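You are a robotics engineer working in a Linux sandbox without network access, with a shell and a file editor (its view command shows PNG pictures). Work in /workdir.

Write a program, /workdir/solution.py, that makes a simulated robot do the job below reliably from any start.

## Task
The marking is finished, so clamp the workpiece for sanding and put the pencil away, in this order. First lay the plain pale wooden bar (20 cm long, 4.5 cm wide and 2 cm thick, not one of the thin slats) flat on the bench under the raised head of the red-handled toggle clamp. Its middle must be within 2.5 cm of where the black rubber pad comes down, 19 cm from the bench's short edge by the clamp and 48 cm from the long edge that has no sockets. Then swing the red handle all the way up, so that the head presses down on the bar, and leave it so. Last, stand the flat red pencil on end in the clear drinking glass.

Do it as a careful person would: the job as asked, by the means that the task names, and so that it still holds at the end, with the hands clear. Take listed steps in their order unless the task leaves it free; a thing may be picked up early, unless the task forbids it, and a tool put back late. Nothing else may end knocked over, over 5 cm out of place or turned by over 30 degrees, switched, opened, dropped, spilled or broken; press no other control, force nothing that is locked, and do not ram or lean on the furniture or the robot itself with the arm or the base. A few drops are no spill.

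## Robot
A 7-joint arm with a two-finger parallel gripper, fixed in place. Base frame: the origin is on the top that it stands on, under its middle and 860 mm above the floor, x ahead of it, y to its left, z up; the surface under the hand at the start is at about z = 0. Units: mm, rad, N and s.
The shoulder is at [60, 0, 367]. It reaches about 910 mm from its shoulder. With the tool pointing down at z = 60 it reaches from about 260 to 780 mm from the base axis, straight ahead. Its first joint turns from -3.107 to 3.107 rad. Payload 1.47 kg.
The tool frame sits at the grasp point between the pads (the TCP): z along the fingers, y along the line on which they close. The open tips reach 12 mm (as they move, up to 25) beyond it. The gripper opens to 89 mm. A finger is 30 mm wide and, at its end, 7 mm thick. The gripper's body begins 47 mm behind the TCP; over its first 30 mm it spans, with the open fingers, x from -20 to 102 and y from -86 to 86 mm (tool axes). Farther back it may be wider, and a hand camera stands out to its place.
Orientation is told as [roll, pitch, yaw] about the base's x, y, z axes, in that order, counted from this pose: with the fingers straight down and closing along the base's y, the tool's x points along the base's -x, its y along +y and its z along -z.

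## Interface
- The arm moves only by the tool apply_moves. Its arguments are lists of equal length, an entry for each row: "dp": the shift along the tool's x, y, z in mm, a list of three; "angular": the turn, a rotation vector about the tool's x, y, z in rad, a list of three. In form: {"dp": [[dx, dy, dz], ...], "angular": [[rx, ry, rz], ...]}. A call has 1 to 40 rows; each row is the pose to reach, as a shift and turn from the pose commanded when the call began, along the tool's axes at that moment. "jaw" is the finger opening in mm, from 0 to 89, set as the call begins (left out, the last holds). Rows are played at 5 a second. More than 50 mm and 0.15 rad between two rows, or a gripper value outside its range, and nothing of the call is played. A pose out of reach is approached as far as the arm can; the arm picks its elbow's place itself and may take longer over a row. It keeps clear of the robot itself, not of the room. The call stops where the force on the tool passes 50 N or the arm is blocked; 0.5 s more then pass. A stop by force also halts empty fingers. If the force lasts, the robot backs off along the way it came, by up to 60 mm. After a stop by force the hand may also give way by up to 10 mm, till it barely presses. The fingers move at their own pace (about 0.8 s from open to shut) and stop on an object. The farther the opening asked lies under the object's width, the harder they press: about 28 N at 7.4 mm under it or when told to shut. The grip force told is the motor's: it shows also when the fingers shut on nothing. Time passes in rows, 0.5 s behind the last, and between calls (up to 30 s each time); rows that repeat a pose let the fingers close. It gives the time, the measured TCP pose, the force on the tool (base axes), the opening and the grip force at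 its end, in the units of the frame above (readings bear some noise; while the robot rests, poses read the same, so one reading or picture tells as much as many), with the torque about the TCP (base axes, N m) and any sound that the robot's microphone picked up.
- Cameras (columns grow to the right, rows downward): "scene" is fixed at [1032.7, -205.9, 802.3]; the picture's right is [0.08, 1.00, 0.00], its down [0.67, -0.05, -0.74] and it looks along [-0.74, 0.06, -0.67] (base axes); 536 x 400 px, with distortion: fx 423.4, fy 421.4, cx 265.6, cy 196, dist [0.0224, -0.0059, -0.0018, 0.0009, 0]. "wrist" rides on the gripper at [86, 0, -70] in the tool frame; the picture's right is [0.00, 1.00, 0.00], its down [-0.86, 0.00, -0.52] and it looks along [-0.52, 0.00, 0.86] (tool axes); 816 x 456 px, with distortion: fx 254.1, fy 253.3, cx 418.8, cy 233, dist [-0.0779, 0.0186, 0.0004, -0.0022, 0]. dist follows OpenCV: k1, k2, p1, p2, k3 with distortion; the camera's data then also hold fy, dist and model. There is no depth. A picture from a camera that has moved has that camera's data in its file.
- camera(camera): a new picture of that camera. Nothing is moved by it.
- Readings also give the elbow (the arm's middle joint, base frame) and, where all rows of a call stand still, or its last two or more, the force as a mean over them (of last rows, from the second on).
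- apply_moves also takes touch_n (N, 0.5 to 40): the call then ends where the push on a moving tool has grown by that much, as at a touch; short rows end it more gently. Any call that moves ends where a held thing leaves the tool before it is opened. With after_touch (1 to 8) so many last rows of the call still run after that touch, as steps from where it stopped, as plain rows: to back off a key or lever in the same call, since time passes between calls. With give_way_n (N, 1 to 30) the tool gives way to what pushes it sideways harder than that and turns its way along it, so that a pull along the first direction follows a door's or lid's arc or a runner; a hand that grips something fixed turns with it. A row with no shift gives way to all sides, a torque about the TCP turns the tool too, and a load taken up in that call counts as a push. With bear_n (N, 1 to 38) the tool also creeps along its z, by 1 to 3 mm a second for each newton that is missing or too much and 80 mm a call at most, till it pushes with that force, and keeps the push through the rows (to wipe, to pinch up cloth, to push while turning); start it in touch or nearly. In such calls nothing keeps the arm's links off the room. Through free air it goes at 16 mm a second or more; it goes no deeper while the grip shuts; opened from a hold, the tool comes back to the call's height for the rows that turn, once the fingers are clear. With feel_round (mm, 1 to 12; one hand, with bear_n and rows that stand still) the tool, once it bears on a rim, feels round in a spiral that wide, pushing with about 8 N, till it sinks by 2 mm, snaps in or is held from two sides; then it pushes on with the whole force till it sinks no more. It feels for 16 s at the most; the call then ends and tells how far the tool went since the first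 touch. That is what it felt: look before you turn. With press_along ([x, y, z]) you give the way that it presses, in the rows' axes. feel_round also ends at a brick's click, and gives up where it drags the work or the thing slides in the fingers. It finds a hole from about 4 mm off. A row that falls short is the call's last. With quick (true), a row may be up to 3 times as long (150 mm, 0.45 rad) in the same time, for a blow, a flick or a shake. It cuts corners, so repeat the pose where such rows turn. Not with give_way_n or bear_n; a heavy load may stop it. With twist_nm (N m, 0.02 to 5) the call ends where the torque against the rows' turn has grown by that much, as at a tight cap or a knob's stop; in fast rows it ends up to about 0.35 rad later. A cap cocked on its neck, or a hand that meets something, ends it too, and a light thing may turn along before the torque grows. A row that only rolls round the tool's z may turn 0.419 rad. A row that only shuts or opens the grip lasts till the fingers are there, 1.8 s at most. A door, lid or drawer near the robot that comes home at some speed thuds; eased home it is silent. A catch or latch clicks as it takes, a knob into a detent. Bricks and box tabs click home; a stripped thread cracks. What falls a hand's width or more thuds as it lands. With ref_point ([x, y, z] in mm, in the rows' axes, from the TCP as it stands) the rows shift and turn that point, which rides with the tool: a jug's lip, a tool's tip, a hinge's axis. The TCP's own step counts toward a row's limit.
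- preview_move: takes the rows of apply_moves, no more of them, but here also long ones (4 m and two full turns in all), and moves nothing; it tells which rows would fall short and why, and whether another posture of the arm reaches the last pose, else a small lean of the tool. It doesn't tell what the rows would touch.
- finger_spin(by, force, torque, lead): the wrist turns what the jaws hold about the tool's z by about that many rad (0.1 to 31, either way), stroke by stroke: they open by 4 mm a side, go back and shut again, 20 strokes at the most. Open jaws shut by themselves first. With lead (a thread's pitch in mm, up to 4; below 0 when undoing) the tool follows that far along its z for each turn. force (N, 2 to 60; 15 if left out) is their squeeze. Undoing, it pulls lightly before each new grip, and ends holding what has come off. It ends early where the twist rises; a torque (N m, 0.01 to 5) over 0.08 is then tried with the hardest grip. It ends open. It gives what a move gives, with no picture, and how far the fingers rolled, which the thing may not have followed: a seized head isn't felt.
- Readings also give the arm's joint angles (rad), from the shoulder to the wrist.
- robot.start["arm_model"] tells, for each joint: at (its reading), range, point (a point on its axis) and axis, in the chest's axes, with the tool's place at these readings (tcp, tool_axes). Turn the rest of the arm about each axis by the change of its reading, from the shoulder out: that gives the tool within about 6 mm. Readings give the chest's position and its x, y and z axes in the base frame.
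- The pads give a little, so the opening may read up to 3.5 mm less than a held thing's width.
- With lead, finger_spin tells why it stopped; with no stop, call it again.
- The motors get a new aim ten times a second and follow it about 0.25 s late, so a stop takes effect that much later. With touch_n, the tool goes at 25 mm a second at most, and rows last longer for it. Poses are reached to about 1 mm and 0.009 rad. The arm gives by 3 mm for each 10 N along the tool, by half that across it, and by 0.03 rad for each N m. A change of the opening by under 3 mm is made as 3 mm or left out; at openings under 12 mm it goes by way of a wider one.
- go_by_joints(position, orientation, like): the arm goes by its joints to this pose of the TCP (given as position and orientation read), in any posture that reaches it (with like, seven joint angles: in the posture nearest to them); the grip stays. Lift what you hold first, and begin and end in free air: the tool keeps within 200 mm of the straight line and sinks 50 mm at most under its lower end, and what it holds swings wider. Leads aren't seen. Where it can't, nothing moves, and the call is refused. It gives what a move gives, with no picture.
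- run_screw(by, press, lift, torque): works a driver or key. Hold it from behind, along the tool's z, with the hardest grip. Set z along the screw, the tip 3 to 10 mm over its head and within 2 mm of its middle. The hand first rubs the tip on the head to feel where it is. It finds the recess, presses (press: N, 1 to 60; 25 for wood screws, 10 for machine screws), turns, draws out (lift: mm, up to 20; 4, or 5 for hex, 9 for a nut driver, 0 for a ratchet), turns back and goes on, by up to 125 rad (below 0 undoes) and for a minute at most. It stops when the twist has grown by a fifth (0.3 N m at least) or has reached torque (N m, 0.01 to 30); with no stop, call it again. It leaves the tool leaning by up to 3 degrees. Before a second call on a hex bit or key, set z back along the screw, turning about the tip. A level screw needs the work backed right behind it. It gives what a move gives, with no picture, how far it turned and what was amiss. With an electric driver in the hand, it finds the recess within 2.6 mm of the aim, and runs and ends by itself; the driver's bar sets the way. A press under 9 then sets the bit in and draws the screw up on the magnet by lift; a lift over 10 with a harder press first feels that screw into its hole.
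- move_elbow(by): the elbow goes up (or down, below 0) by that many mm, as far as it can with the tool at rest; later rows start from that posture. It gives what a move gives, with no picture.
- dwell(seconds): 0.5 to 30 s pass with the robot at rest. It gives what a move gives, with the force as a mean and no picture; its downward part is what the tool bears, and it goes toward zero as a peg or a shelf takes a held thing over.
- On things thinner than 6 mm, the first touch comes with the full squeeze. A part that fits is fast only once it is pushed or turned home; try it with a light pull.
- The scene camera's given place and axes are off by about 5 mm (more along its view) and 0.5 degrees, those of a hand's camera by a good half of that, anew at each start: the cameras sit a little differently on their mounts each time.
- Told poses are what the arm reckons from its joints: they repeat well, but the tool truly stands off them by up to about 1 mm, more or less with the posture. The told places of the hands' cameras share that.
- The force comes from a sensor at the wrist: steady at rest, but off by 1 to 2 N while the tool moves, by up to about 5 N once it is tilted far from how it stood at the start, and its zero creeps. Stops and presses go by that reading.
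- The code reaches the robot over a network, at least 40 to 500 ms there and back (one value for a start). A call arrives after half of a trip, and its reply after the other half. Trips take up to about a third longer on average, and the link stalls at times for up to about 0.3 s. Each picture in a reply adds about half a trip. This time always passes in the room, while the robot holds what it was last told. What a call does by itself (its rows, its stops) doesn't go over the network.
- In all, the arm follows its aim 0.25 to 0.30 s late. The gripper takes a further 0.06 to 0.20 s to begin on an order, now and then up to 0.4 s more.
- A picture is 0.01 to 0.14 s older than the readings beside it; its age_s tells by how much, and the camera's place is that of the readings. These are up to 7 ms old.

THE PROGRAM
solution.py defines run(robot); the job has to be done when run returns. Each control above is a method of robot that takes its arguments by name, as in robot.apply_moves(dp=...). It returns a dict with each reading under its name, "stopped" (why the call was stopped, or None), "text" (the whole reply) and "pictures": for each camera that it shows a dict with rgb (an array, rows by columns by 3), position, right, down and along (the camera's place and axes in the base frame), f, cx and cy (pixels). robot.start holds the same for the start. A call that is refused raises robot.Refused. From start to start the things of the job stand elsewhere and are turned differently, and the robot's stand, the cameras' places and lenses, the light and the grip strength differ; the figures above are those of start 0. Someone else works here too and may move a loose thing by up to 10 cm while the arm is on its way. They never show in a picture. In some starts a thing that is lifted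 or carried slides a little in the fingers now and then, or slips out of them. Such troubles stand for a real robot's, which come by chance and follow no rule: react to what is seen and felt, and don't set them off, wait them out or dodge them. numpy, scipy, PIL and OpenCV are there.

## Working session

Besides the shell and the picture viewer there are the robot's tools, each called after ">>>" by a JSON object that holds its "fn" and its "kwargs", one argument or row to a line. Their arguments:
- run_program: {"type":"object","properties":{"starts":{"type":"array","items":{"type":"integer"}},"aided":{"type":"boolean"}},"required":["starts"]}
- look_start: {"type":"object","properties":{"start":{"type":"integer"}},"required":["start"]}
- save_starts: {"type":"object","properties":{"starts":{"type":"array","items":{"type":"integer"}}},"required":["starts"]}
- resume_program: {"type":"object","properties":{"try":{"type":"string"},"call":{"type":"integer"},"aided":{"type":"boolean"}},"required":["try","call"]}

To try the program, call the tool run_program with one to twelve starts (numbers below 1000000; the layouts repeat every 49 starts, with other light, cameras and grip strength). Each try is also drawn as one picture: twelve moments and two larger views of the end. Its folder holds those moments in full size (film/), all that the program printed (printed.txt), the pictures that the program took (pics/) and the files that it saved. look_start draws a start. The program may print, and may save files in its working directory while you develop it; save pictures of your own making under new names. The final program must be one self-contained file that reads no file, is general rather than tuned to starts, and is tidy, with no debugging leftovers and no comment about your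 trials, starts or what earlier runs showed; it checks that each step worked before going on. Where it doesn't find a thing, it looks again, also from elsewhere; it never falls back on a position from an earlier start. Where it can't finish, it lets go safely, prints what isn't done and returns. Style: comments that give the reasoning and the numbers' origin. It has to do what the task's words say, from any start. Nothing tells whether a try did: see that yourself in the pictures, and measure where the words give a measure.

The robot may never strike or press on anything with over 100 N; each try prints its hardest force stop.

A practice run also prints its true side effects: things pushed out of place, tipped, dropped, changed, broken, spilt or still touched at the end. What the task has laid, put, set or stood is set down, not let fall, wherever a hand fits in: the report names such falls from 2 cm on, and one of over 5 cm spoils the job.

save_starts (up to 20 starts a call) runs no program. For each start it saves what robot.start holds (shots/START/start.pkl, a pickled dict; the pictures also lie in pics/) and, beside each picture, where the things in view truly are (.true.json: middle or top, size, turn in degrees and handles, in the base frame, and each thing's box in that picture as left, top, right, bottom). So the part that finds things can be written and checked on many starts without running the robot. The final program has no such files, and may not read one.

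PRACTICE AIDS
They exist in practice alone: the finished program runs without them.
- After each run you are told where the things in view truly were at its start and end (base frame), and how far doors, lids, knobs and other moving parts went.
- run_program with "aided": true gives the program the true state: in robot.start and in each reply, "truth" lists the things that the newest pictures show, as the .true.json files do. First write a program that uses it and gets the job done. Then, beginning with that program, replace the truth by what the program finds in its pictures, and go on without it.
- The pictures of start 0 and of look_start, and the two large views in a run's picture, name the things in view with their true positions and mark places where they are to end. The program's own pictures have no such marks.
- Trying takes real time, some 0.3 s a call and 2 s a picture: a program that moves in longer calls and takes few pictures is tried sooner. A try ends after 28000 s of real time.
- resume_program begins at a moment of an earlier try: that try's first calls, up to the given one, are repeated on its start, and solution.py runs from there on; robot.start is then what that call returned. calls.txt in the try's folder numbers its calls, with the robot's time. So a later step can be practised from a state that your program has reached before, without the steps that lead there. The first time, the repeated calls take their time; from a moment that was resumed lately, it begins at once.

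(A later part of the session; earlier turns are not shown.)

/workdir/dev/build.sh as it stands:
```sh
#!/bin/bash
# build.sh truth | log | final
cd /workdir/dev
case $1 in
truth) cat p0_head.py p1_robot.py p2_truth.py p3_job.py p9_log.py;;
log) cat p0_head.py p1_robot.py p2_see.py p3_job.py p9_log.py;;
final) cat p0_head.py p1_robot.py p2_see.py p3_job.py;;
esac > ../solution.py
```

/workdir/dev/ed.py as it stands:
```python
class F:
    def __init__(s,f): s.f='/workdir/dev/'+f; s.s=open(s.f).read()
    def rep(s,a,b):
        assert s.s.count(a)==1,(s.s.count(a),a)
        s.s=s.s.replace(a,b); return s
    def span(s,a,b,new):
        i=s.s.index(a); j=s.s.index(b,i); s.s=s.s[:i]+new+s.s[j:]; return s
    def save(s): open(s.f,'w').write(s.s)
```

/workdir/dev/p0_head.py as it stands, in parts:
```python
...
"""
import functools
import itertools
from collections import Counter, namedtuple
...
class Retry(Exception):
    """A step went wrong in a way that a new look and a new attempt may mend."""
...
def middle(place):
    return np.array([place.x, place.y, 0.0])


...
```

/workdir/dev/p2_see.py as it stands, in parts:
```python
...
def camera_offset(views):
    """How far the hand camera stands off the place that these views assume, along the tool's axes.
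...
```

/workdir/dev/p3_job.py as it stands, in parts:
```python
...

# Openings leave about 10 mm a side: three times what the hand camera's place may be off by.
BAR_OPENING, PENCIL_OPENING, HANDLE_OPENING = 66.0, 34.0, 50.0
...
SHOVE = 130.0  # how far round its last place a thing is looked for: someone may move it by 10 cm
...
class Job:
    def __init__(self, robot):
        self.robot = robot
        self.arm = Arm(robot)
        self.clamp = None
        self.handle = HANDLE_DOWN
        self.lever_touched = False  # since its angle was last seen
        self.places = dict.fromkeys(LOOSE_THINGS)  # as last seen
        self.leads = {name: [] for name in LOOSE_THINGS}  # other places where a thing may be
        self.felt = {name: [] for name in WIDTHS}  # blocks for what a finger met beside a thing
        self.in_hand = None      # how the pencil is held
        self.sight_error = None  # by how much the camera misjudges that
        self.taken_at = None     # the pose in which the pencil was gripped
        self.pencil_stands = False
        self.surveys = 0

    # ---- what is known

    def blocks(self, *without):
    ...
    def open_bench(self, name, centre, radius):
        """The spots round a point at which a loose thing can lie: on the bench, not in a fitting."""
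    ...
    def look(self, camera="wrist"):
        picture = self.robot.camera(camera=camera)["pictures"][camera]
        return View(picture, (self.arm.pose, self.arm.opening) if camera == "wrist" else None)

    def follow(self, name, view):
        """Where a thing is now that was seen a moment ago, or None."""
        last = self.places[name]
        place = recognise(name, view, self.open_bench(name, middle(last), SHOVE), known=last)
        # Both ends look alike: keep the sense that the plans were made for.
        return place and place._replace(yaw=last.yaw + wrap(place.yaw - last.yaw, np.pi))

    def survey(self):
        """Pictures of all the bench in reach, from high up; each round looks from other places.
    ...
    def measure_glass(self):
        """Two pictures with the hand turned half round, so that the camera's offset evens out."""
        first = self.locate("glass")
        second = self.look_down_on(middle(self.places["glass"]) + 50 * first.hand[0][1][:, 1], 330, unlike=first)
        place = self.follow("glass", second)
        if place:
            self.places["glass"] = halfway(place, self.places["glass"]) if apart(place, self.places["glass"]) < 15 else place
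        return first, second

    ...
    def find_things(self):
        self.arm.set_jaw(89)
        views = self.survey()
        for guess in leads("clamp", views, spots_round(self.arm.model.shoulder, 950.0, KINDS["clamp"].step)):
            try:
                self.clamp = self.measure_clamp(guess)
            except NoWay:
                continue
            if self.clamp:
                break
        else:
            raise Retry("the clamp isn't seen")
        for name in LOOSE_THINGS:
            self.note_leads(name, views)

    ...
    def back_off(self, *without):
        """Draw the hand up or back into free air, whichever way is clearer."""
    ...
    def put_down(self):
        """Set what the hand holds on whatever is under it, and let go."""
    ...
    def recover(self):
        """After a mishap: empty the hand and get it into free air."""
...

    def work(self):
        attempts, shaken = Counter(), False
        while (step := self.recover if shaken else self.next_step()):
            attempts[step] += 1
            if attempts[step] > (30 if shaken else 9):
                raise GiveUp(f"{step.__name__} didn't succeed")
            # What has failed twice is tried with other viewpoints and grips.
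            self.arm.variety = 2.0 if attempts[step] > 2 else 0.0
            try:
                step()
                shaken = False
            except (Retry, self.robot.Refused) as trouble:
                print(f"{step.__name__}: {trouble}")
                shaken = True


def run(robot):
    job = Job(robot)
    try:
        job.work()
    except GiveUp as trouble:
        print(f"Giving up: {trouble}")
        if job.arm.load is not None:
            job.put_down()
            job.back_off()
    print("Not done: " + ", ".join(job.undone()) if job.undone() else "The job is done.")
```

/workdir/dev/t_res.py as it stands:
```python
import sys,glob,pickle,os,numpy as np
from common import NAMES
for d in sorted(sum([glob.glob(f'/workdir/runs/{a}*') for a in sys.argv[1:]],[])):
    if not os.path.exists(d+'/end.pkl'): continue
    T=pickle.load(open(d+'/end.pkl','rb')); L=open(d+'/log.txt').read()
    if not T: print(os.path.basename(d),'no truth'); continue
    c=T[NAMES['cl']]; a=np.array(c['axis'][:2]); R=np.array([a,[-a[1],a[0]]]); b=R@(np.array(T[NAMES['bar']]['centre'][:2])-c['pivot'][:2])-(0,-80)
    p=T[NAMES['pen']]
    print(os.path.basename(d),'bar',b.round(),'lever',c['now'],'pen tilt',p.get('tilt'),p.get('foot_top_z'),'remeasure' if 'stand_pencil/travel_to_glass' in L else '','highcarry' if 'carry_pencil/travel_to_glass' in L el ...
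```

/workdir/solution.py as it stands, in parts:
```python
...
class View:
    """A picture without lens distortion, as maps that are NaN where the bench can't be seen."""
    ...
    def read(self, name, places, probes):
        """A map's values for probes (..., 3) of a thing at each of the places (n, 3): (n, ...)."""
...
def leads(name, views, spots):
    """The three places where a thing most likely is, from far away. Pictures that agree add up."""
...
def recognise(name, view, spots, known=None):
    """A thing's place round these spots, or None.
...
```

View /workdir/dev/a.png

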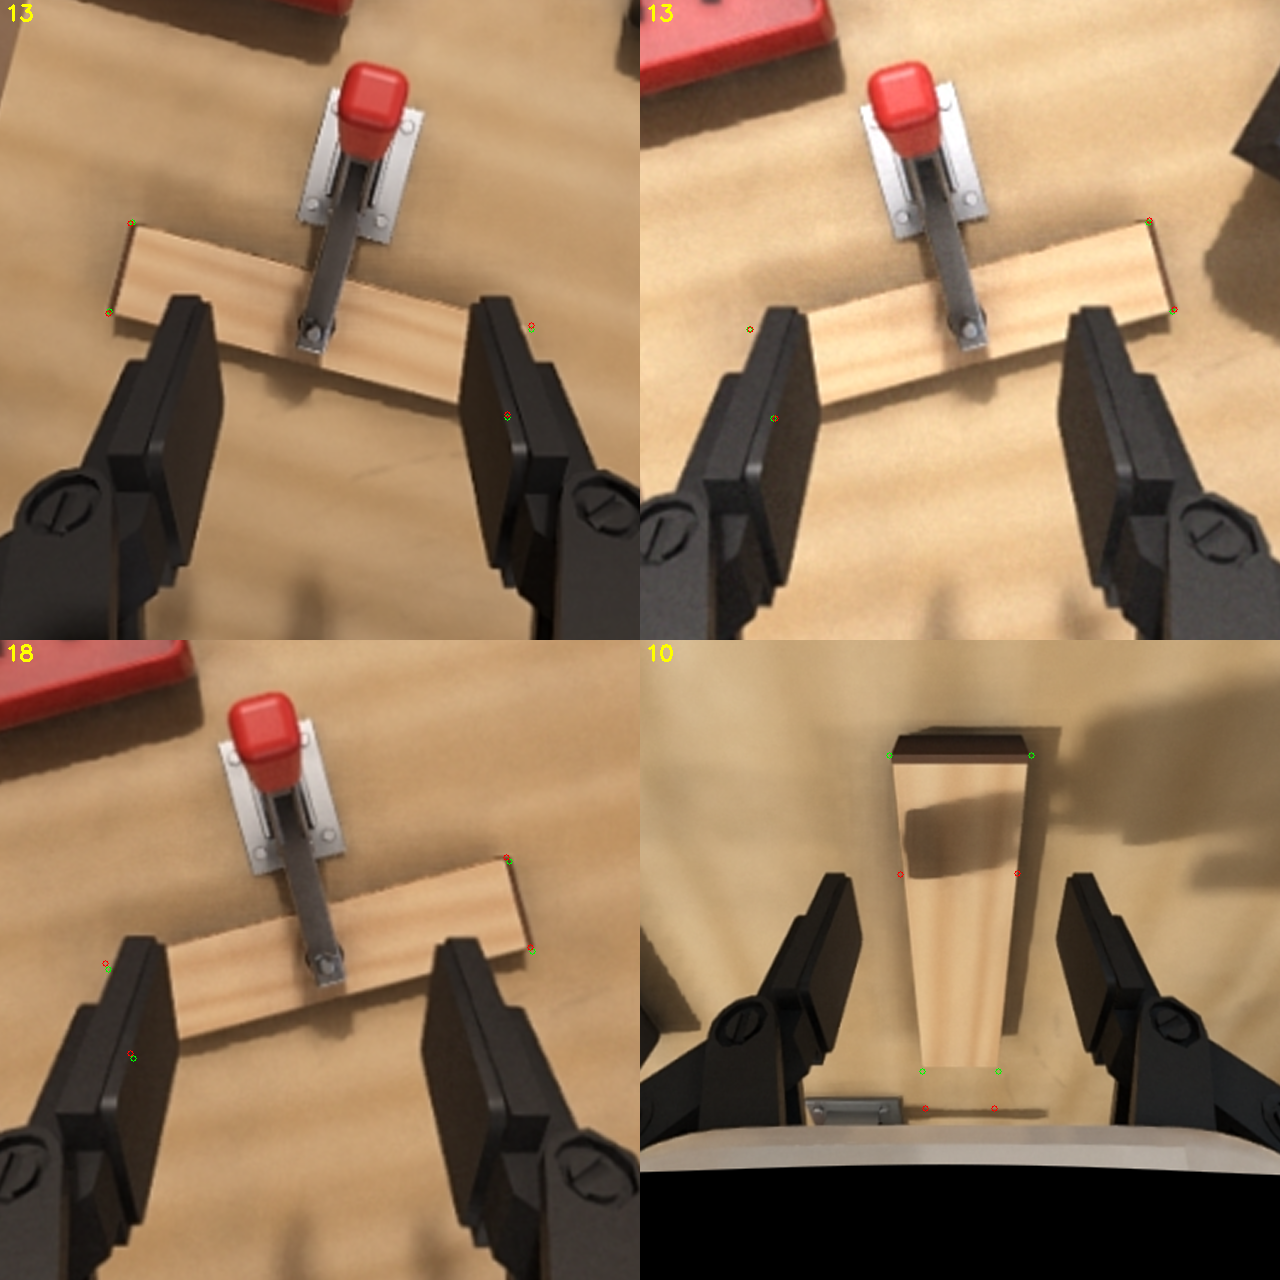

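```bash
cd /workdir/dev; python3 - <<'E'
from ed import F
f=F('p3_job.py')
f.rep('''        self.surveys = 0

''','''        self.surveys = 0
        self.camera_offset = np.zeros(3)

''')
f.rep('''        return View(picture, (self.arm.pose, self.arm.opening) if camera == "wrist" else None)
''','''        hand = (self.arm.pose, self.arm.opening) if camera == "wrist" else None
        return View(picture, hand, self.camera_offset)
''')
f.rep('''        place = recognise(name, view, self.open_bench(name, middle(last), SHOVE), known=last)
''','''        place = last and recognise(name, view, self.open_bench(name, middle(last), SHOVE), known=last)
''')
f.rep('''        views = self.survey()
        for guess in leads("clamp"''','''        views = self.survey()
        if not any(view.hand for view in views):
            raise Retry("no viewpoint is in reach")
        self.camera_offset = self.camera_offset + camera_offset([view for view in views if view.hand])
        for guess in leads("clamp"''')
f.rep('''"""Two pictures with the hand turned half round, so that the camera's offset evens out."""''','''"""Two pictures with the hand turned half round, so that the camera's tilt error evens out."""''')
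f.rep('''# Openings leave about 10 mm a side: three times what the hand camera's place may be off by.''','''# Openings leave about 10 mm a side: three times the most that a measured place is off by.''')
f.span('''def run(robot):''','''    print("Not done''','''def run(robot):
    job = Job(robot)
    try:
        job.work()
    except Exception as trouble:  # whatever it was, the hand isn't left holding or touching anything
        print(f"Giving up: {trouble}")
        job.let_go()
''')
f.rep('''    def work(self):
''','''    def let_go(self):
        """End safely: by the usual way if that works, else by setting down what is held on the spot."""
        with contextlib.suppress(Exception):
            return self.recover()
        with contextlib.suppress(Exception):
            self.put_down()
            self.back_off("bar", "pencil")

    def work(self):
''')
f.save()
F('p0_head.py').rep('import functools\n','import contextlib\nimport functools\n').save()
E
./build.sh log; python3 -c "import ast;ast.parse(open('/workdir/solution.py').read())"
```

```text
(no output)
```

>>> {"fn": "run_program", "kwargs": {
  "starts": [23,1,3,4,6,7,8,14,15,18,19,22],
  "aided": true
}}

```text
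start 23: the program ran to its end; ended at 224 s after 104 calls; force stops 0; side effects: none; picture: runs/016_start23/film.png
truly, at the start (base frame, mm): burnt-ended scribe strip middle [222.0, -114.0, 10.0], turned -45.0 degrees; fitter's bench top top [750.0, -382.0, 0.0], turned -45.0 degrees; toggle clamp lever middle [313.0, 256.0, 80.0], turned to -0.0 degrees (shut 0.0, open 55.0); carpenter pencil middle [281.0, -48.0, 4.0], turned -22.0 degrees; tumbler middle [375.0, -376.0, 46.0], turned 28.0 degrees; countertop template strip middle [387.0, -167.0, 3.0], turned -45.0 degrees; glue gun switch middle [797.0, -45.0, 211.0], slid to 0.0 (shut 0.0, open 12.0); hot glue gun trigger middle [781.0, -94.0, 146.0], turned to -0.0 degrees (shut 0.0, open 18.0); screwdriver bit middle [556.0, -315.0, 19.0], turned to 0.0 degrees (shut 0.0, open 360.0); hot glue gun middle [793.0, -68.0, 130.0], turned -25.0 degrees; screwdriver direction switch middle [612.0, -354.0, 42.0], slid to 8.0 (shut 0.0, open 16.0); left cleat screw middle [706.0, -269.0, 46.0], slid to 0.0 (shut 0.0, open 17.0); charger cord middle [646.0, 125.0, 12.0]; outlet test button middle [716.0, 142.0, 68.0], slid to -0.0 (shut 0.0, open 3.0); outlet reset button middle [736.0, 122.0, 68.0], slid to -0.0 (shut 0.0, open 3.0); charger plug middle [710.0, 116.0, 38.0], turned -45.0 degrees
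truly, at the end (base frame, mm): burnt-ended scribe strip middle [242.0, 184.0, 9.0], turned -45.0 degrees; fitter's bench top top [750.0, -382.0, 0.0], turned -45.0 degrees; toggle clamp lever middle [285.0, 228.0, 83.0], turned to 54.1 degrees (shut 0.0, open 55.0); carpenter pencil middle [405.0, -378.0, 84.0], turned -5.0 degrees; tumbler middle [375.0, -376.0, 46.0], turned 28.0 degrees; countertop template strip middle [387.0, -167.0, 3.0], turned -45.0 degrees; screwdriver bit middle [556.0, -315.0, 19.0], turned to 0.0 degrees (shut 0.0, open 360.0); screwdriver direction switch middle [612.0, -354.0, 42.0], slid to 8.0 (shut 0.0, open 16.0); push-start screwdriver middle [647.0, -374.0, 19.0], turned 142.0 degrees
truly, parts that move: toggle clamp lever turns from 0 (shut) to 55 (open) degrees: -0 at the start, -0 to 54.2 on the way, 54.1 at the end; glue gun switch slides from 0 (shut) to 12 (open) mm: 0 at the start, 0 to 0 on the way, 0 at the end; hot glue gun trigger turns from 0 (shut) to 18 (open) degrees: -0 at the start, -0 to -0 on the way, -0 at the end; screwdriver bit turns from 0 (shut) to 360 (open) degrees: 0 at the start, 0 to 0 on the way, 0 at the end; screwdriver direction switch slides from 0 (shut) to 16 (open) mm: 8 at the start, 8 to 8 on the way, 8 at the end; left cleat screw slides from 0 (shut) to 17 (open) mm: 0 at the start, 0 to 0 on the way, 0 at the end; outlet test button slides from 0 (shut) to 3 (open) mm: -0 at the start, -0 to -0 on the way, -0 at the end; outlet reset button slides from 0 (shut) to 3 (open) mm: -0 at the start, -0 to -0 on the way, -0 at the end
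The job is done.
cpu 25

start 1: the program ran to its end; ended at 266 s after 155 calls; force stops 0; side effects: none; picture: runs/016_start1/film.png
truly, at the start (base frame, mm): burnt-ended scribe strip middle [472.0, 184.0, 10.0], turned -135.0 degrees; toggle clamp lever middle [751.0, 182.0, 80.0], turned to -0.0 degrees (shut 0.0, open 55.0); carpenter pencil middle [508.0, 525.0, 4.0], turned -60.0 degrees; tumbler middle [320.0, 277.0, 46.0], turned -111.0 degrees; countertop template strip middle [392.0, 173.0, 3.0], turned -135.0 degrees
truly, at the end (base frame, mm): burnt-ended scribe strip middle [679.0, 255.0, 9.0], turned -135.0 degrees; fitter's bench top top [113.0, -255.0, 0.0], turned -135.0 degrees; toggle clamp lever middle [723.0, 210.0, 83.0], turned to 54.1 degrees (shut 0.0, open 55.0); carpenter pencil middle [293.0, 261.0, 84.0], turned -147.0 degrees; tumbler middle [320.0, 277.0, 46.0], turned -111.0 degrees; countertop template strip middle [392.0, 173.0, 3.0], turned -135.0 degrees
truly, parts that move: toggle clamp lever turns from 0 (shut) to 55 (open) degrees: -0 at the start, -0 to 54.1 on the way, 54.1 at the end; outlet test button slides from 0 (shut) to 3 (open) mm: -0 at the start, -0 to -0 on the way, -0 at the end; outlet reset button slides from 0 (shut) to 3 (open) mm: -0 at the start, -0 to -0 on the way, -0 at the end; glue gun switch slides from 0 (shut) to 12 (open) mm: 0 at the start, 0 to 0 on the way, 0 at the end; hot glue gun trigger turns from 0 (shut) to 18 (open) degrees: -0 at the start, -0 to -0 on the way, -0 at the end; glue gun pack release button slides from 0 (shut) to 3 (open) mm: -0 at the start, -0 to -0 on the way, -0 at the end; sander pack release button slides from 0 (shut)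 to 3 (open) mm: -0 at the start, -0 to -0 on the way, -0 at the end; sander switch slides from 0 (shut) to 14 (open) mm: 0 at the start, 0 to 0 on the way, 0 at the end
stand_pencil: stopped in row 1: the held thing left the tool; the commanded pose is now the measured one
stand_pencil: stopped in row 7: the held thing left the tool; the commanded pose is now the measured one
The job is done.
cpu 39

start 3: the program ran to its end; ended at 235 s after 107 calls; force stops 0; side effects: none; picture: runs/016_start3/film.png
truly, at the start (base frame, mm): burnt-ended scribe strip middle [347.0, 169.0, 10.0], turned 135.0 degrees; fitter's bench top top [-255.0, 240.0, 0.0], turned 135.0 degrees; toggle clamp lever middle [182.0, -398.0, 80.0], turned to -0.0 degrees (shut 0.0, open 55.0); carpenter pencil middle [506.0, -9.0, 4.0], turned -112.0 degrees; tumbler middle [62.0, 326.0, 46.0], turned -118.0 degrees
truly, at the end (base frame, mm): burnt-ended scribe strip middle [252.0, -325.0, 9.0], turned 134.0 degrees; toggle clamp lever middle [210.0, -369.0, 83.0], turned to 54.1 degrees (shut 0.0, open 55.0); carpenter pencil middle [34.0, 339.0, 84.0], turned 155.0 degrees; tumbler middle [62.0, 326.0, 46.0], turned -118.0 degrees; countertop template strip middle [141.0, 169.0, 3.0], turned 135.0 degrees; screwdriver direction switch middle [-117.0, 213.0, 42.0], slid to 8.0 (shut 0.0, open 16.0); push-start screwdriver middle [-152.0, 233.0, 19.0], turned -38.0 degrees
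truly, parts that move: toggle clamp lever turns from 0 (shut) to 55 (open) degrees: -0 at the start, -0 to 54.1 on the way, 54.1 at the end; outlet test button slides from 0 (shut) to 3 (open) mm: -0 at the start, -0 to -0 on the way, -0 at the end; cordless drill trigger turns from 0 (shut) to 18 (open) degrees: -0 at the start, -0 to -0 on the way, -0 at the end; screwdriver direction switch slides from 0 (shut) to 16 (open) mm: 8 at the start, 8 to 8 on the way, 8 at the end; left cleat screw slides from 0 (shut) to 17 (open) mm: 0 at the start, 0 to 0 on the way, 0 at the end; middle cleat screw slides from 0 (shut) to 17 (open) mm: 0 at the start, 0 to 0 on the way, 0 at the end
The job is done.
cpu 28

start 4: the program ran to its end; ended at 189 s after 102 calls; force stops 0; side effects: none; picture: runs/016_start4/film.png
truly, at the start (base frame, mm): burnt-ended scribe strip middle [238.0, -402.0, 10.0], turned 180.0 degrees; toggle clamp lever middle [510.0, -453.0, 80.0], turned to -0.0 degrees (shut 0.0, open 55.0); carpenter pencil middle [442.0, -45.0, 4.0], turned -59.0 degrees; tumbler middle [57.0, -357.0, 46.0], turned -169.0 degrees
truly, at the end (base frame, mm): burnt-ended scribe strip middle [509.0, -351.0, 9.0], turned -180.0 degrees; fitter's bench top top [-250.0, -310.0, 0.0], turned 180.0 degrees; toggle clamp lever middle [510.0, -413.0, 83.0], turned to 54.1 degrees (shut 0.0, open 55.0); carpenter pencil middle [26.0, -356.0, 84.0], turned 178.0 degrees; tumbler middle [57.0, -357.0, 46.0], turned -169.0 degrees; hot glue gun trigger middle [-69.0, -535.0, 146.0], turned to -0.0 degrees (shut 0.0, open 18.0); countertop template strip middle [80.0, -263.0, 3.0], turned 180.0 degrees; screwdriver bit middle [-66.0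, -220.0, 19.0], turned to 0.0 degrees (shut 0.0, open 360.0); left cleat screw middle [-140.0, -359.0, 46.0], slid to 0.0 (shut 0.0, open 17.0); screwdriver direction switch middle [-133.0, -232.0, 42.0], slid to 8.0 (shut 0.0, open 16.0); hot glue gun middle [-59.0, -562.0, 130.0], turned -160.0 degrees; push-start screwdriver middle [-172.0, -243.0, 19.0], turned 7.0 degrees; middle cleat screw middle [-250.0, -355.0, 46.0], slid to 0.0 (shut 0.0, open 17.0); sander pack release button middle [-270.0, -482.0, 128.0], slid to -0.0 (shut 0.0, open 3.0); battery pack middle [-60.0, -560.0, 25.0], turned -160.0 degrees; island cleat middle [-250.0, -355.0, 19.0], turned 178.0 degrees
truly, parts that move: toggle clamp lever turns from 0 (shut) to 55 (open) degrees: -0 at the start, -0 to 54.1 on the way, 54.1 at the end; glue gun switch slides from 0 (shut) to 12 (open) mm: 0 at the start, 0 to 0 on the way, 0 at the end; left cleat screw slides from 0 (shut) to 17 (open) mm: 0 at the start, 0 to 0 on the way, 0 at the end; screwdriver bit turns from 0 (shut) to 360 (open) degrees: 0 at the start, 0 to 0 on the way, 0 at the end; screwdriver direction switch slides from 0 (shut) to 16 (open) mm: 8 at the start, 8 to 8 on the way, 8 at the end; hot glue gun trigger turns from 0 (shut) to 18 (open) degrees: -0 at the start, -0 to -0 on the way, -0 at the end; outlet reset button slides from 0 (shut) to 3 (open) mm: -0 at the start, -0 to -0 on the way, -0 at the end; outlet test button slides from 0 (shut) to 3 (open) mm: -0 at the start, -0 to -0 on the way, -0 at the end
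The job is done.
cpu 25

start 6: the program ran to its end; ended at 287 s after 165 calls; force stops 0; side effects: none; picture: runs/016_start6/film.png
truly, at the start (base frame, mm): burnt-ended scribe strip middle [457.0, 258.0, 10.0], turned -135.0 degrees; fitter's bench top top [184.0, -184.0, 0.0], turned -135.0 degrees; toggle clamp lever middle [822.0, 253.0, 80.0], turned to -0.0 degrees (shut 0.0, open 55.0); carpenter pencil middle [440.0, 426.0, 4.0], turned -29.0 degrees; tumbler middle [215.0, 184.0, 46.0], turned -134.0 degrees; countertop template strip middle [408.0, 59.0, 3.0], turned -135.0 degrees
truly, at the end (base frame, mm): burnt-ended scribe strip middle [747.0, 323.0, 9.0], turned -136.0 degrees; fitter's bench top top [184.0, -184.0, 0.0], turned -135.0 degrees; toggle clamp lever middle [794.0, 281.0, 83.0], turned to 54.1 degrees (shut 0.0, open 55.0); carpenter pencil middle [185.0, 179.0, 84.0], turned 7.0 degrees; tumbler middle [215.0, 184.0, 46.0], turned -134.0 degrees; screwdriver bit middle [250.0, 10.0, 19.0], turned to 0.0 degrees (shut 0.0, open 360.0); screwdriver direction switch middle [212.0, -46.0, 42.0], slid to 8.0 (shut 0.0, open 16.0); countertop template strip middle [408.0, 59.0, 3.0], turned -135.0 degrees; push-start screwdriver middle [191.0, -81.0, 19.0], turned 52.0 degrees; left cleat screw middle [296.0, -141.0, 46.0], slid to 0.0 (shut 0.0, open 17.0)
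truly, parts that move: toggle clamp lever turns from 0 (shut) to 55 (open) degrees: -0 at the start, -0 to 54.1 on the way, 54.1 at the end; screwdriver bit turns from 0 (shut) to 360 (open) degrees: 0 at the start, 0 to 0 on the way, 0 at the end; glue gun switch slides from 0 (shut) to 12 (open) mm: 0 at the start, 0 to 0 on the way, 0 at the end; outlet reset button slides from 0 (shut) to 3 (open) mm: -0 at the start, -0 to -0 on the way, -0 at the end; screwdriver direction switch slides from 0 (shut) to 16 (open) mm: 8 at the start, 8 to 8 on the way, 8 at the end; outlet test button slides from 0 (shut) to 3 (open) mm: -0 at the start, -0 to -0 on the way, -0 at the end; hot glue gun trigger turns from 0 (shut) to 18 (open) degrees: -0 at the start, -0 to -0 on the way, -0 at the end; left cleat screw slides from 0 (shut) to 17 (open) mm: 0 at the start, 0 to 0 on the way, 0 at the end
lay_bar: the bar isn't where it was
lay_bar: stopped in row 19: the held thing left the tool; the commanded pose is now the measured one
stand_pencil: stopped in row 10: the held thing left the tool; the commanded pose is now the measured one
The job is done.
cpu 44

start 7: the program ran to its end; ended at 353 s after 202 calls; force stops 0; side effects: none; picture: runs/016_start7/film.png
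truly, at the start (base frame, mm): burnt-ended scribe strip middle [361.0, 345.0, 10.0], turned -90.0 degrees; fitter's bench top top [260.0, -200.0, 0.0], turned -90.0 degrees; toggle clamp lever middle [403.0, 560.0, 80.0], turned to -0.0 degrees (shut 0.0, open 55.0); carpenter pencil middle [121.0, 452.0, 4.0], turned 72.0 degrees; tumbler middle [142.0, 275.0, 46.0], turned 8.0 degrees
truly, at the end (base frame, mm): burnt-ended scribe strip middle [300.0, 560.0, 9.0], turned -90.0 degrees; toggle clamp lever middle [363.0, 560.0, 83.0], turned to 54.1 degrees (shut 0.0, open 55.0); carpenter pencil middle [147.0, 245.0, 83.0], turned 98.0 degrees; tumbler middle [142.0, 275.0, 46.0], turned 8.0 degrees; countertop template strip middle [281.0, 130.0, 3.0], turned -90.0 degrees
truly, parts that move: toggle clamp lever turns from 0 (shut) to 55 (open) degrees: -0 at the start, -0 to 54.1 on the way, 54.1 at the end; glue gun switch slides from 0 (shut) to 12 (open) mm: 0 at the start, 0 to 0 on the way, 0 at the end; hot glue gun trigger turns from 0 (shut) to 18 (open) degrees: -0 at the start, -0 to -0 on the way, -0 at the end; outlet test button slides from 0 (shut) to 3 (open) mm: -0 at the start, -0 to -0 on the way, -0 at the end; outlet reset button slides from 0 (shut) to 3 (open) mm: -0 at the start, -0 to -0 on the way, -0 at the end; glue gun pack release button slides from 0 (shut) to 3 (open) mm: -0 at the start, -0 to -0 on the way, -0 at the end; sander pack release button slides from 0 (shut) to 3 (open) mm: -0 at the start, -0 to -0 on the way, -0 at the end; left cleat screw slides from 0 (shut) to 17 (open) mm: 0 at the start, 0 to 0 on the way, 0 at the end
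lay_bar: stopped in row 4: the held thing left the tool; the commanded pose is now the measured one
lay_bar: stopped in row 4: the held thing left the tool; the commanded pose is now the measured one
stand_pencil: stopped in row 9: the held thing left the tool; the commanded pose is now the measured one
stand_pencil: stopped in row 23: the held thing left the tool; the commanded pose is now the measured one
The job is done.
cpu 46

start 8: the program ran to its end; ended at 257 s after 132 calls; force stops 0; side effects: none; picture: runs/016_start8/film.png
truly, at the start (base frame, mm): burnt-ended scribe strip middle [416.0, 149.0, 10.0], turned 135.0 degrees; fitter's bench top top [-255.0, 382.0, 0.0], turned 135.0 degrees; toggle clamp lever middle [182.0, -256.0, 80.0], turned to -0.0 degrees (shut 0.0, open 55.0); carpenter pencil middle [330.0, 71.0, 4.0], turned -55.0 degrees; tumbler middle [86.0, 499.0, 46.0], turned -52.0 degrees; short drawer pull middle [164.0, -462.0, 10.0], turned -135.0 degrees; pull tray middle [141.0, -438.0, 20.0], turned -135.0 degrees; short drawer pull middle [137.0, -433.0, 10.0], turned -135.0 degrees; short drawer pull middle [108.0, -404.0, 10.0], turned -135.0 degrees
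truly, at the end (base frame, mm): burnt-ended scribe strip middle [255.0, -184.0, 9.0], turned 135.0 degrees; fitter's bench top top [-255.0, 382.0, 0.0], turned 135.0 degrees; toggle clamp lever middle [210.0, -228.0, 83.0], turned to 54.1 degrees (shut 0.0, open 55.0); carpenter pencil middle [95.0, 528.0, 84.0], turned 71.0 degrees; tumbler middle [86.0, 499.0, 46.0], turned -52.0 degrees; countertop template strip middle [120.0, 290.0, 3.0], turned 135.0 degrees; screwdriver direction switch middle [-117.0, 354.0, 42.0], slid to 8.0 (shut 0.0, open 16.0); screwdriver bit middle [-61.0, 315.0, 19.0], turned to 0.0 degrees (shut 0.0, open 360.0); push-start screwdriver middle [-152.0, 375.0, 19.0], turned -38.0 degrees; left cleat screw middle [-211.0, 270.0, 46.0], slid to 0.0 (shut 0.0, open 17.0); screwdriver cell middle [-237.0, 430.0, 19.0], turned -33.0 degrees
truly, parts that move: toggle clamp lever turns from 0 (shut) to 55 (open) degrees: -0 at the start, -0 to 54.1 on the way, 54.1 at the end; outlet test button slides from 0 (shut) to 3 (open) mm: -0 at the start, -0 to -0 on the way, -0 at the end; screwdriver bit turns from 0 (shut) to 360 (open) degrees: 0 at the start, 0 to 0 on the way, 0 at the end; middle cleat screw slides from 0 (shut) to 17 (open) mm: 0 at the start, 0 to 0 on the way, 0 at the end; cordless drill trigger turns from 0 (shut) to 18 (open) degrees: -0 at the start, -0 to -0 on the way, -0 at the end; screwdriver direction switch slides from 0 (shut) to 16 (open) mm: 8 at the start, 8 to 8 on the way, 8 at the end; left cleat screw slides from 0 (shut) to 17 (open) mm: 0 at the start, 0 to 0 on the way, 0 at the end
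lay_bar: stopped in row 5: the held thing left the tool; the commanded pose is now the measured one
The job is done.
cpu 29

start 14: the program ran to its end; ended at 240 s after 144 calls; force stops 0; side effects: none; picture: runs/016_start14/film.png
truly, at the start (base frame, mm): burnt-ended scribe strip middle [445.0, -111.0, 10.0], turned -90.0 degrees; toggle clamp lever middle [403.0, 10.0, 80.0], turned to -0.0 degrees (shut 0.0, open 55.0); carpenter pencil middle [196.0, -294.0, 4.0], turned 66.0 degrees; tumbler middle [10.0, -439.0, 46.0], turned -67.0 degrees; short drawer pull middle [561.0, 142.0, 10.0], turned 0.0 degrees; pull tray middle [560.0, 110.0, 20.0], turned 0.0 degrees; short drawer pull middle [560.0, 103.0, 10.0], turned 0.0 degrees; short drawer pull middle [559.0, 61.0, 10.0], turned 0.0 degrees
truly, at the end (base frame, mm): burnt-ended scribe strip middle [301.0, 7.0, 9.0], turned -90.0 degrees; toggle clamp lever middle [363.0, 10.0, 83.0], turned to 54.1 degrees (shut 0.0, open 55.0); carpenter pencil middle [-11.0, -417.0, 84.0], turned 130.0 degrees; tumbler middle [10.0, -439.0, 46.0], turned -67.0 degrees; screwdriver bit middle [170.0, -566.0, 19.0], turned to 0.0 degrees (shut 0.0, open 360.0); screwdriver direction switch middle [182.0, -633.0, 42.0], slid to 8.0 (shut 0.0, open 16.0); countertop template strip middle [327.0, -420.0, 3.0], turned -90.0 degrees
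truly, parts that move: toggle clamp lever turns from 0 (shut) to 55 (open) degrees: -0 at the start, -0 to 54.2 on the way, 54.1 at the end; outlet test button slides from 0 (shut) to 3 (open) mm: -0 at the start, -0 to -0 on the way, -0 at the end; outlet reset button slides from 0 (shut) to 3 (open) mm: -0 at the start, -0 to -0 on the way, -0 at the end; hot glue gun trigger turns from 0 (shut) to 18 (open) degrees: -0 at the start, -0 to -0 on the way, -0 at the end; screwdriver bit turns from 0 (shut) to 360 (open) degrees: 0 at the start, 0 to 0 on the way, 0 at the end; glue gun switch slides from 0 (shut) to 12 (open) mm: 0 at the start, 0 to 0 on the way, 0 at the end; left cleat screw slides from 0 (shut) to 17 (open) mm: 0 at the start, 0 to 0 on the way, 0 at the end; screwdriver direction switch slides from 0 (shut) to 16 (open) mm: 8 at the start, 8 to 8 on the way, 8 at the end
stand_pencil: the pencil isn't where it was
The job is done.
cpu 33

start 15: the program ran to its end; ended at 285 s after 148 calls; force stops 0; side effects: none; picture: runs/016_start15/film.png
truly, at the start (base frame, mm): burnt-ended scribe strip middle [656.0, 426.0, 10.0], turned -135.0 degrees; fitter's bench top top [184.0, -255.0, 0.0], turned -135.0 degrees; toggle clamp lever middle [822.0, 182.0, 80.0], turned to -0.0 degrees (shut 0.0, open 55.0); carpenter pencil middle [492.0, 408.0, 4.0], turned -92.0 degrees; tumbler middle [235.0, 249.0, 46.0], turned -63.0 degrees; countertop template strip middle [479.0, 190.0, 3.0], turned -135.0 degrees
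truly, at the end (base frame, mm): burnt-ended scribe strip middle [749.0, 255.0, 9.0], turned -135.0 degrees; fitter's bench top top [184.0, -255.0, 0.0], turned -135.0 degrees; toggle clamp lever middle [794.0, 211.0, 83.0], turned to 54.1 degrees (shut 0.0, open 55.0); carpenter pencil middle [242.0, 219.0, 84.0], turned -76.0 degrees; tumbler middle [235.0, 249.0, 46.0], turned -63.0 degrees; countertop template strip middle [479.0, 190.0, 3.0], turned -135.0 degrees
truly, parts that move: toggle clamp lever turns from 0 (shut) to 55 (open) degrees: -0 at the start, -0 to 54.1 on the way, 54.1 at the end; screwdriver bit turns from 0 (shut) to 360 (open) degrees: 0 at the start, 0 to 0 on the way, 0 at the end; screwdriver direction switch slides from 0 (shut) to 16 (open) mm: 8 at the start, 8 to 8 on the way, 8 at the end; glue gun switch slides from 0 (shut) to 12 (open) mm: 0 at the start, 0 to 0 on the way, 0 at the end; hot glue gun trigger turns from 0 (shut) to 18 (open) degrees: -0 at the start, -0 to -0 on the way, -0 at the end; sander pack release button slides from 0 (shut) to 3 (open) mm: -0 at the start, -0 to -0 on the way, -0 at the end; glue gun pack release button slides from 0 (shut) to 3 (open) mm: -0 at the start, -0 to -0 on the way, -0 at the end; outlet reset button slides from 0 (shut) to 3 (open) mm: -0 at the start, -0 to -0 on the way, -0 at the end
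stand_pencil: the pencil isn't where it was
stand_pencil: stopped in row 6: the held thing left the tool; the commanded pose is now the measured one
The job is done.
cpu 35

start 18: the program ran to its end; ended at 311 s after 175 calls; force stops 0; side effects: none; picture: runs/016_start18/film.png
truly, at the start (base frame, mm): burnt-ended scribe strip middle [328.0, 116.0, 10.0], turned -45.0 degrees; toggle clamp lever middle [313.0, 256.0, 80.0], turned to -0.0 degrees (shut 0.0, open 55.0); carpenter pencil middle [222.0, -225.0, 4.0], turned 171.0 degrees; tumbler middle [434.0, -269.0, 46.0], turned 56.0 degrees; short drawer pull middle [387.0, 404.0, 10.0], turned 45.0 degrees; short drawer pull middle [358.0, 433.0, 10.0], turned 45.0 degrees; pull tray middle [353.0, 439.0, 20.0], turned 45.0 degrees; short drawer pull middle [331.0, 462.0, 10.0], turned 45.0 degrees; battery charger middle [544.0, 234.0, 24.0], turned -45.0 degrees
truly, at the end (base frame, mm): burnt-ended scribe strip middle [238.0, 180.0, 9.0], turned -39.0 degrees; toggle clamp lever middle [285.0, 228.0, 83.0], turned to 54.1 degrees (shut 0.0, open 55.0); carpenter pencil middle [446.0, -304.0, 84.0], turned -89.0 degrees; tumbler middle [446.0, -274.0, 46.0], turned 60.0 degrees; screwdriver bit middle [556.0, -315.0, 19.0], turned to 0.0 degrees (shut 0.0, open 360.0); countertop template strip middle [506.0, -159.0, 3.0], turned -45.0 degrees; screwdriver direction switch middle [612.0, -354.0, 42.0], slid to 8.0 (shut 0.0, open 16.0); push-start screwdriver middle [647.0, -374.0, 19.0], turned 142.0 degrees
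truly, parts that move: toggle clamp lever turns from 0 (shut) to 55 (open) degrees: -0 at the start, -0 to 54.2 on the way, 54.1 at the end; outlet test button slides from 0 (shut) to 3 (open) mm: -0 at the start, -0 to -0 on the way, -0 at the end; outlet reset button slides from 0 (shut) to 3 (open) mm: -0 at the start, -0 to -0 on the way, -0 at the end; hot glue gun trigger turns from 0 (shut) to 18 (open) degrees: -0 at the start, -0 to -0 on the way, -0 at the end; screwdriver bit turns from 0 (shut) to 360 (open) degrees: 0 at the start, 0 to 0 on the way, 0 at the end; screwdriver direction switch slides from 0 (shut) to 16 (open) mm: 8 at the start, 8 to 8 on the way, 8 at the end; left cleat screw slides from 0 (shut) to 17 (open) mm: 0 at the start, 0 to 0 on the way, 0 at the end; middle cleat screw slides from 0 (shut) to 17 (open) mm: 0 at the start, 0 to 0 on the way, 0 at the end
lay_bar: stopped in row 6: the held thing left the tool; the commanded pose is now the measured one
lay_bar: stopped in row 1: the held thing left the tool; the commanded pose is now the measured one
lay_bar: stopped in row 9: the force on the tool changed by as much as was asked; the commanded pose now lies on the row's line, as far along as the tool got
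stand_pencil: stopped in row 11: the held thing left the tool; the commanded pose is now the measured one
The job is done.
cpu 36

start 19: the program ran to its end; ended at 214 s after 115 calls; force stops 0; side effects: none; picture: runs/016_start19/film.png
truly, at the start (base frame, mm): burnt-ended scribe strip middle [289.0, -337.0, 10.0], turned 135.0 degrees; toggle clamp lever middle [182.0, -751.0, 80.0], turned to -0.0 degrees (shut 0.0, open 55.0); carpenter pencil middle [440.0, -319.0, 4.0], turned -19.0 degrees; tumbler middle [328.0, -214.0, 46.0], turned -68.0 degrees; glue gun switch middle [-302.0, -449.0, 211.0], slid to 0.0 (shut 0.0, open 12.0); hot glue gun trigger middle [-286.0, -401.0, 146.0], turned to -0.0 degrees (shut 0.0, open 18.0); hot glue gun middle [-298.0, -427.0, 130.0], turned 155.0 degrees; outlet test button middle [-221.0, -637.0, 68.0], slid to -0.0 (shut 0.0, open 3.0); outlet reset button middle [-241.0, -617.0, 68.0], slid to -0.0 (shut 0.0, open 3.0); charger cord middle [-151.0, -619.0, 12.0]; charger plug middle [-215.0, -611.0, 38.0], turned 135.0 degrees; battery charger middle [-50.0, -728.0, 24.0], turned 135.0 degrees; countertop template strip middle [138.0, -357.0, 3.0], turned 135.0 degrees; battery pack middle [-297.0, -424.0, 25.0], turned 155.0 degrees; screwdriver bit middle [-61.0, -180.0, 19.0], turned to 0.0 degrees (shut 0.0, open 360.0)
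truly, at the end (base frame, mm): burnt-ended scribe strip middle [256.0, -680.0, 9.0], turned -45.0 degrees; fitter's bench top top [-255.0, -113.0, 0.0], turned 135.0 degrees; toggle clamp lever middle [210.0, -723.0, 83.0], turned to 54.1 degrees (shut 0.0, open 55.0); carpenter pencil middle [343.0, -187.0, 84.0], turned 60.0 degrees; tumbler middle [328.0, -214.0, 46.0], turned -68.0 degrees; countertop template strip middle [138.0, -357.0, 3.0], turned 135.0 degrees
truly, parts that move: toggle clamp lever turns from 0 (shut) to 55 (open) degrees: -0 at the start, -0 to 54.1 on the way, 54.1 at the end; glue gun switch slides from 0 (shut) to 12 (open) mm: 0 at the start, 0 to 0 on the way, 0 at the end; hot glue gun trigger turns from 0 (shut) to 18 (open) degrees: -0 at the start, -0 to -0 on the way, -0 at the end; outlet test button slides from 0 (shut) to 3 (open) mm: -0 at the start, -0 to -0 on the way, -0 at the end; outlet reset button slides from 0 (shut) to 3 (open) mm: -0 at the start, -0 to -0 on the way, -0 at the end; screwdriver bit turns from 0 (shut) to 360 (open) degrees: 0 at the start, 0 to 0 on the way, 0 at the end
The job is done.
cpu 26

start 22: the program ran to its end; ended at 222 s after 102 calls; force stops 0; side effects: none; picture: runs/016_start22/film.png
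truly, at the start (base frame, mm): burnt-ended scribe strip middle [342.0, 29.0, 10.0], turned -45.0 degrees; fitter's bench top top [785.0, -346.0, 0.0], turned -45.0 degrees; toggle clamp lever middle [348.0, 292.0, 80.0], turned to -0.0 degrees (shut 0.0, open 55.0); carpenter pencil middle [404.0, 116.0, 4.0], turned 67.0 degrees; tumbler middle [577.0, -424.0, 46.0], turned -170.0 degrees; countertop template strip middle [570.0, -95.0, 3.0], turned -45.0 degrees
truly, at the end (base frame, mm): burnt-ended scribe strip middle [277.0, 218.0, 9.0], turned -45.0 degrees; fitter's bench top top [785.0, -346.0, 0.0], turned -45.0 degrees; toggle clamp lever middle [320.0, 264.0, 83.0], turned to 54.1 degrees (shut 0.0, open 55.0); carpenter pencil middle [598.0, -447.0, 84.0], turned -50.0 degrees; tumbler middle [577.0, -424.0, 46.0], turned -170.0 degrees; screwdriver direction switch middle [647.0, -319.0, 42.0], slid to 8.0 (shut 0.0, open 16.0); screwdriver bit middle [591.0, -280.0, 19.0], turned to 0.0 degrees (shut 0.0, open 360.0); push-start screwdriver middle [682.0, -339.0, 19.0], turned 142.0 degrees; left cleat screw middle [742.0, -234.0, 46.0], slid to 0.0 (shut 0.0, open 17.0); screwdriver cell middle [768.0, -394.0, 19.0], turned 147.0 degrees; middle cleat screw middle [817.0, -314.0, 46.0], slid to 0.0 (shut 0.0, open 17.0); island cleat middle [817.0, -314.0, 19.0], turned -47.0 degrees; countertop template strip middle [570.0, -95.0, 3.0], turned -45.0 degrees; sander pack release button middle [921.0, -238.0, 128.0], slid to -0.0 (shut 0.0, open 3.0); spare sanding plate middle [817.0, -505.0, 2.0], turned -38.0 degrees; right cleat screw middle [892.0, -395.0, 29.0], slid to 17.2 (shut 0.0, open 17.0)
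truly, parts that move: toggle clamp lever turns from 0 (shut) to 55 (open) degrees: -0 at the start, -0 to 54.2 on the way, 54.1 at the end; screwdriver bit turns from 0 (shut) to 360 (open) degrees: 0 at the start, 0 to 0 on the way, 0 at the end; screwdriver direction switch slides from 0 (shut) to 16 (open) mm: 8 at the start, 8 to 8 on the way, 8 at the end; left cleat screw slides from 0 (shut) to 17 (open) mm: 0 at the start, 0 to 0 on the way, 0 at the end; glue gun switch slides from 0 (shut) to 12 (open) mm: 0 at the start, 0 to 0 on the way, 0 at the end; hot glue gun trigger turns from 0 (shut) to 18 (open) degrees: -0 at the start, -0 to -0 on the way, -0 at the end; outlet test button slides from 0 (shut) to 3 (open) mm: -0 at the start, -0 to -0 on the way, -0 at the end; outlet reset button slides from 0 (shut) to 3 (open) mm: -0 at the start, -0 to -0 on the way, -0 at the end
The job is done.
cpu 31
```

```bash
cd /workdir/dev; python3 t_res.py 016; grep -n "left the tool\|held thing\|stopped\|^[a-z]" ../runs/016_start18/log.txt | cut -c1-230
```

```text
016_start1 bar [-1. -0.] lever 54.1 pen tilt 79 [12.0, 156.0]   surveys 5 preview 0
016_start14 bar [3. 1.] lever 54.1 pen tilt 80 [12.0, 156.0]   surveys 5 preview 0
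016_start15 bar [-0. -1.] lever 54.1 pen tilt 78 [12.0, 155.0]   surveys 5 preview 0
016_start18 bar [ 1. -5.] lever 54.1 pen tilt 81 [12.0, 156.0]   surveys 5 preview 0
016_start19 bar [-2. -0.] lever 54.1 pen tilt 81 [12.0, 156.0]   surveys 5 preview 12
016_start22 bar [ 2. -0.] lever 54.1 pen tilt 80 [12.0, 156.0]   surveys 5 preview 0
016_start23 bar [1. 0.] lever 54.1 pen tilt 79 [12.0, 156.0]   surveys 5 preview 0
016_start3 bar [2. 1.] lever 54.1 pen tilt 80 [12.0, 156.0]   surveys 5 preview 0
016_start4 bar [1. 1.] lever 54.1 pen tilt 79 [12.0, 156.0]   surveys 5 preview 0
016_start6 bar [ 4. -0.] lever 54.1 pen tilt 78 [12.0, 155.0]   surveys 5 preview 0
016_start7 bar [0. 0.] lever 54.1 pen tilt 76 [12.0, 155.0]   surveys 5 preview 0
016_start8 bar [-1. -0.] lever 54.1 pen tilt 80 [12.0, 156.0]   surveys 5 preview 0
35:  #36 lay_bar/pick/feel_down apply t=64.4 p=[370.2, 74.5, 20.2] F=[-0.2, -0.5, 0.9] w=64.8 q=[0.3, 0.4, 0.0, 2.7, 0.3, -0.0, 0.8]  stopped in row 16: the force on the tool changed by as much as was ask
40:  #41 lay_bar apply t=73.4 p=[339.6, 79.0, 44.2] F=[0.1, -0.2, -0.1] w=0.0 q=[0.4, 0.3, -0.0, 2.8, 0.3, 0.0, 0.9]  stopped in row 6: the held thing left the tool; the commanded pose is 
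42:lay_bar: stopped in row 6: the held thing left the tool; the commanded pose is now the measured one
57:  #59 lay_bar/pick/feel_down apply t=103.1 p=[340.5, 69.5, 20.2] F=[0.3, -0.1, 0.2] w=64.8 q=[0.3, 0.4, 0.1, 2.8, 0.3, -0.1, 0.9]  stopped in row 16: the force on the tool changed by as much as was ask
62:  #64 lay_bar apply t=109.1 p=[341.6, 69.0, 44.1] F=[0.0, 0.0, -0.1] w=0.0 q=[0.3, 0.3, -0.0, 2.8, 0.3, 0.0, 0.9]  stopped in row 1: the held thing left the tool; the commanded pose is 
64:lay_bar: stopped in row 1: the held thing left the tool; the commanded pose is now the measured one
79:  #82 lay_bar/pick/feel_down apply t=138.6 p=[360.6, 68.3, 20.2] F=[0.0, 0.1, 0.2] w=64.8 q=[0.3, 0.4, 0.0, 2.7, 0.3, -0.0, 0.8]  stopped in row 16: the force on the tool changed by as much as was ask
84:  #87 lay_bar apply t=150.2 p=[290.4, 133.9, 44.4] F=[0.0, -0.3, 0.3] w=10.4 q=[0.6, 0.3, 0.1, 2.9, 0.5, -0.0, 1.0]  stopped in row 9: the force on the tool changed by as much as was aske
85:  #88 lay_bar/put_down/feel_down apply t=151.4 p=[290.6, 134.5, 43.3] F=[-0.4, -0.3, 0.8] w=0.0 q=[0.6, 0.3, 0.1, 2.9, 0.5, -0.0, 1.0]  stopped in row 2: the force on the tool changed by as much as was aske
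87:lay_bar: stopped in row 9: the force on the tool changed by as much as was asked; the commanded pose now lies on the row's line, as far along as the tool got
122:  #127 stand_pencil/take_pencil/pick/feel_down apply t=219.1 p=[271.4, -234.6, 28.9] F=[0.1, 0.2, 0.8] w=33.6 q=[-0.2, 0.6, -0.4, 2.3, -0.0, 0.8, 2.7]  stopped in row 16: the force on the tool changed by as much as was ask
127:  #133 stand_pencil/carry_pencil apply t=228.8 p=[296.7, -270.9, 107.6] F=[-0.1, 0.2, -0.2] w=0.0 q=[-0.3, 0.2, -0.5, 2.6, -0.0, 0.5, 2.4]  stopped in row 11: the held thing left the tool; the commanded pose is
128:stand_pencil: stopped in row 11: the held thing left the tool; the commanded pose is now the measured one
147:  #154 stand_pencil/take_pencil/pick/feel_down apply t=262.6 p=[228.0, -269.8, 29.0] F=[0.6, 0.3, 0.6] w=34.0 q=[-1.2, 0.4, -0.1, 2.6, 1.9, 0.6, -3.0]  stopped in row 16: the force on the tool changed by as much as was ask
161:  #169 stand_pencil/lower_pencil/feel_down apply t=301.6 p=[447.0, -278.4, 135.5] F=[0.5, -0.5, 0.4] w=14.1 q=[0.1, 0.4, -0.4, 2.3, -1.4, 0.7, -0.6]  stopped in row 14: the force on the tool changed by as much as was ask
```

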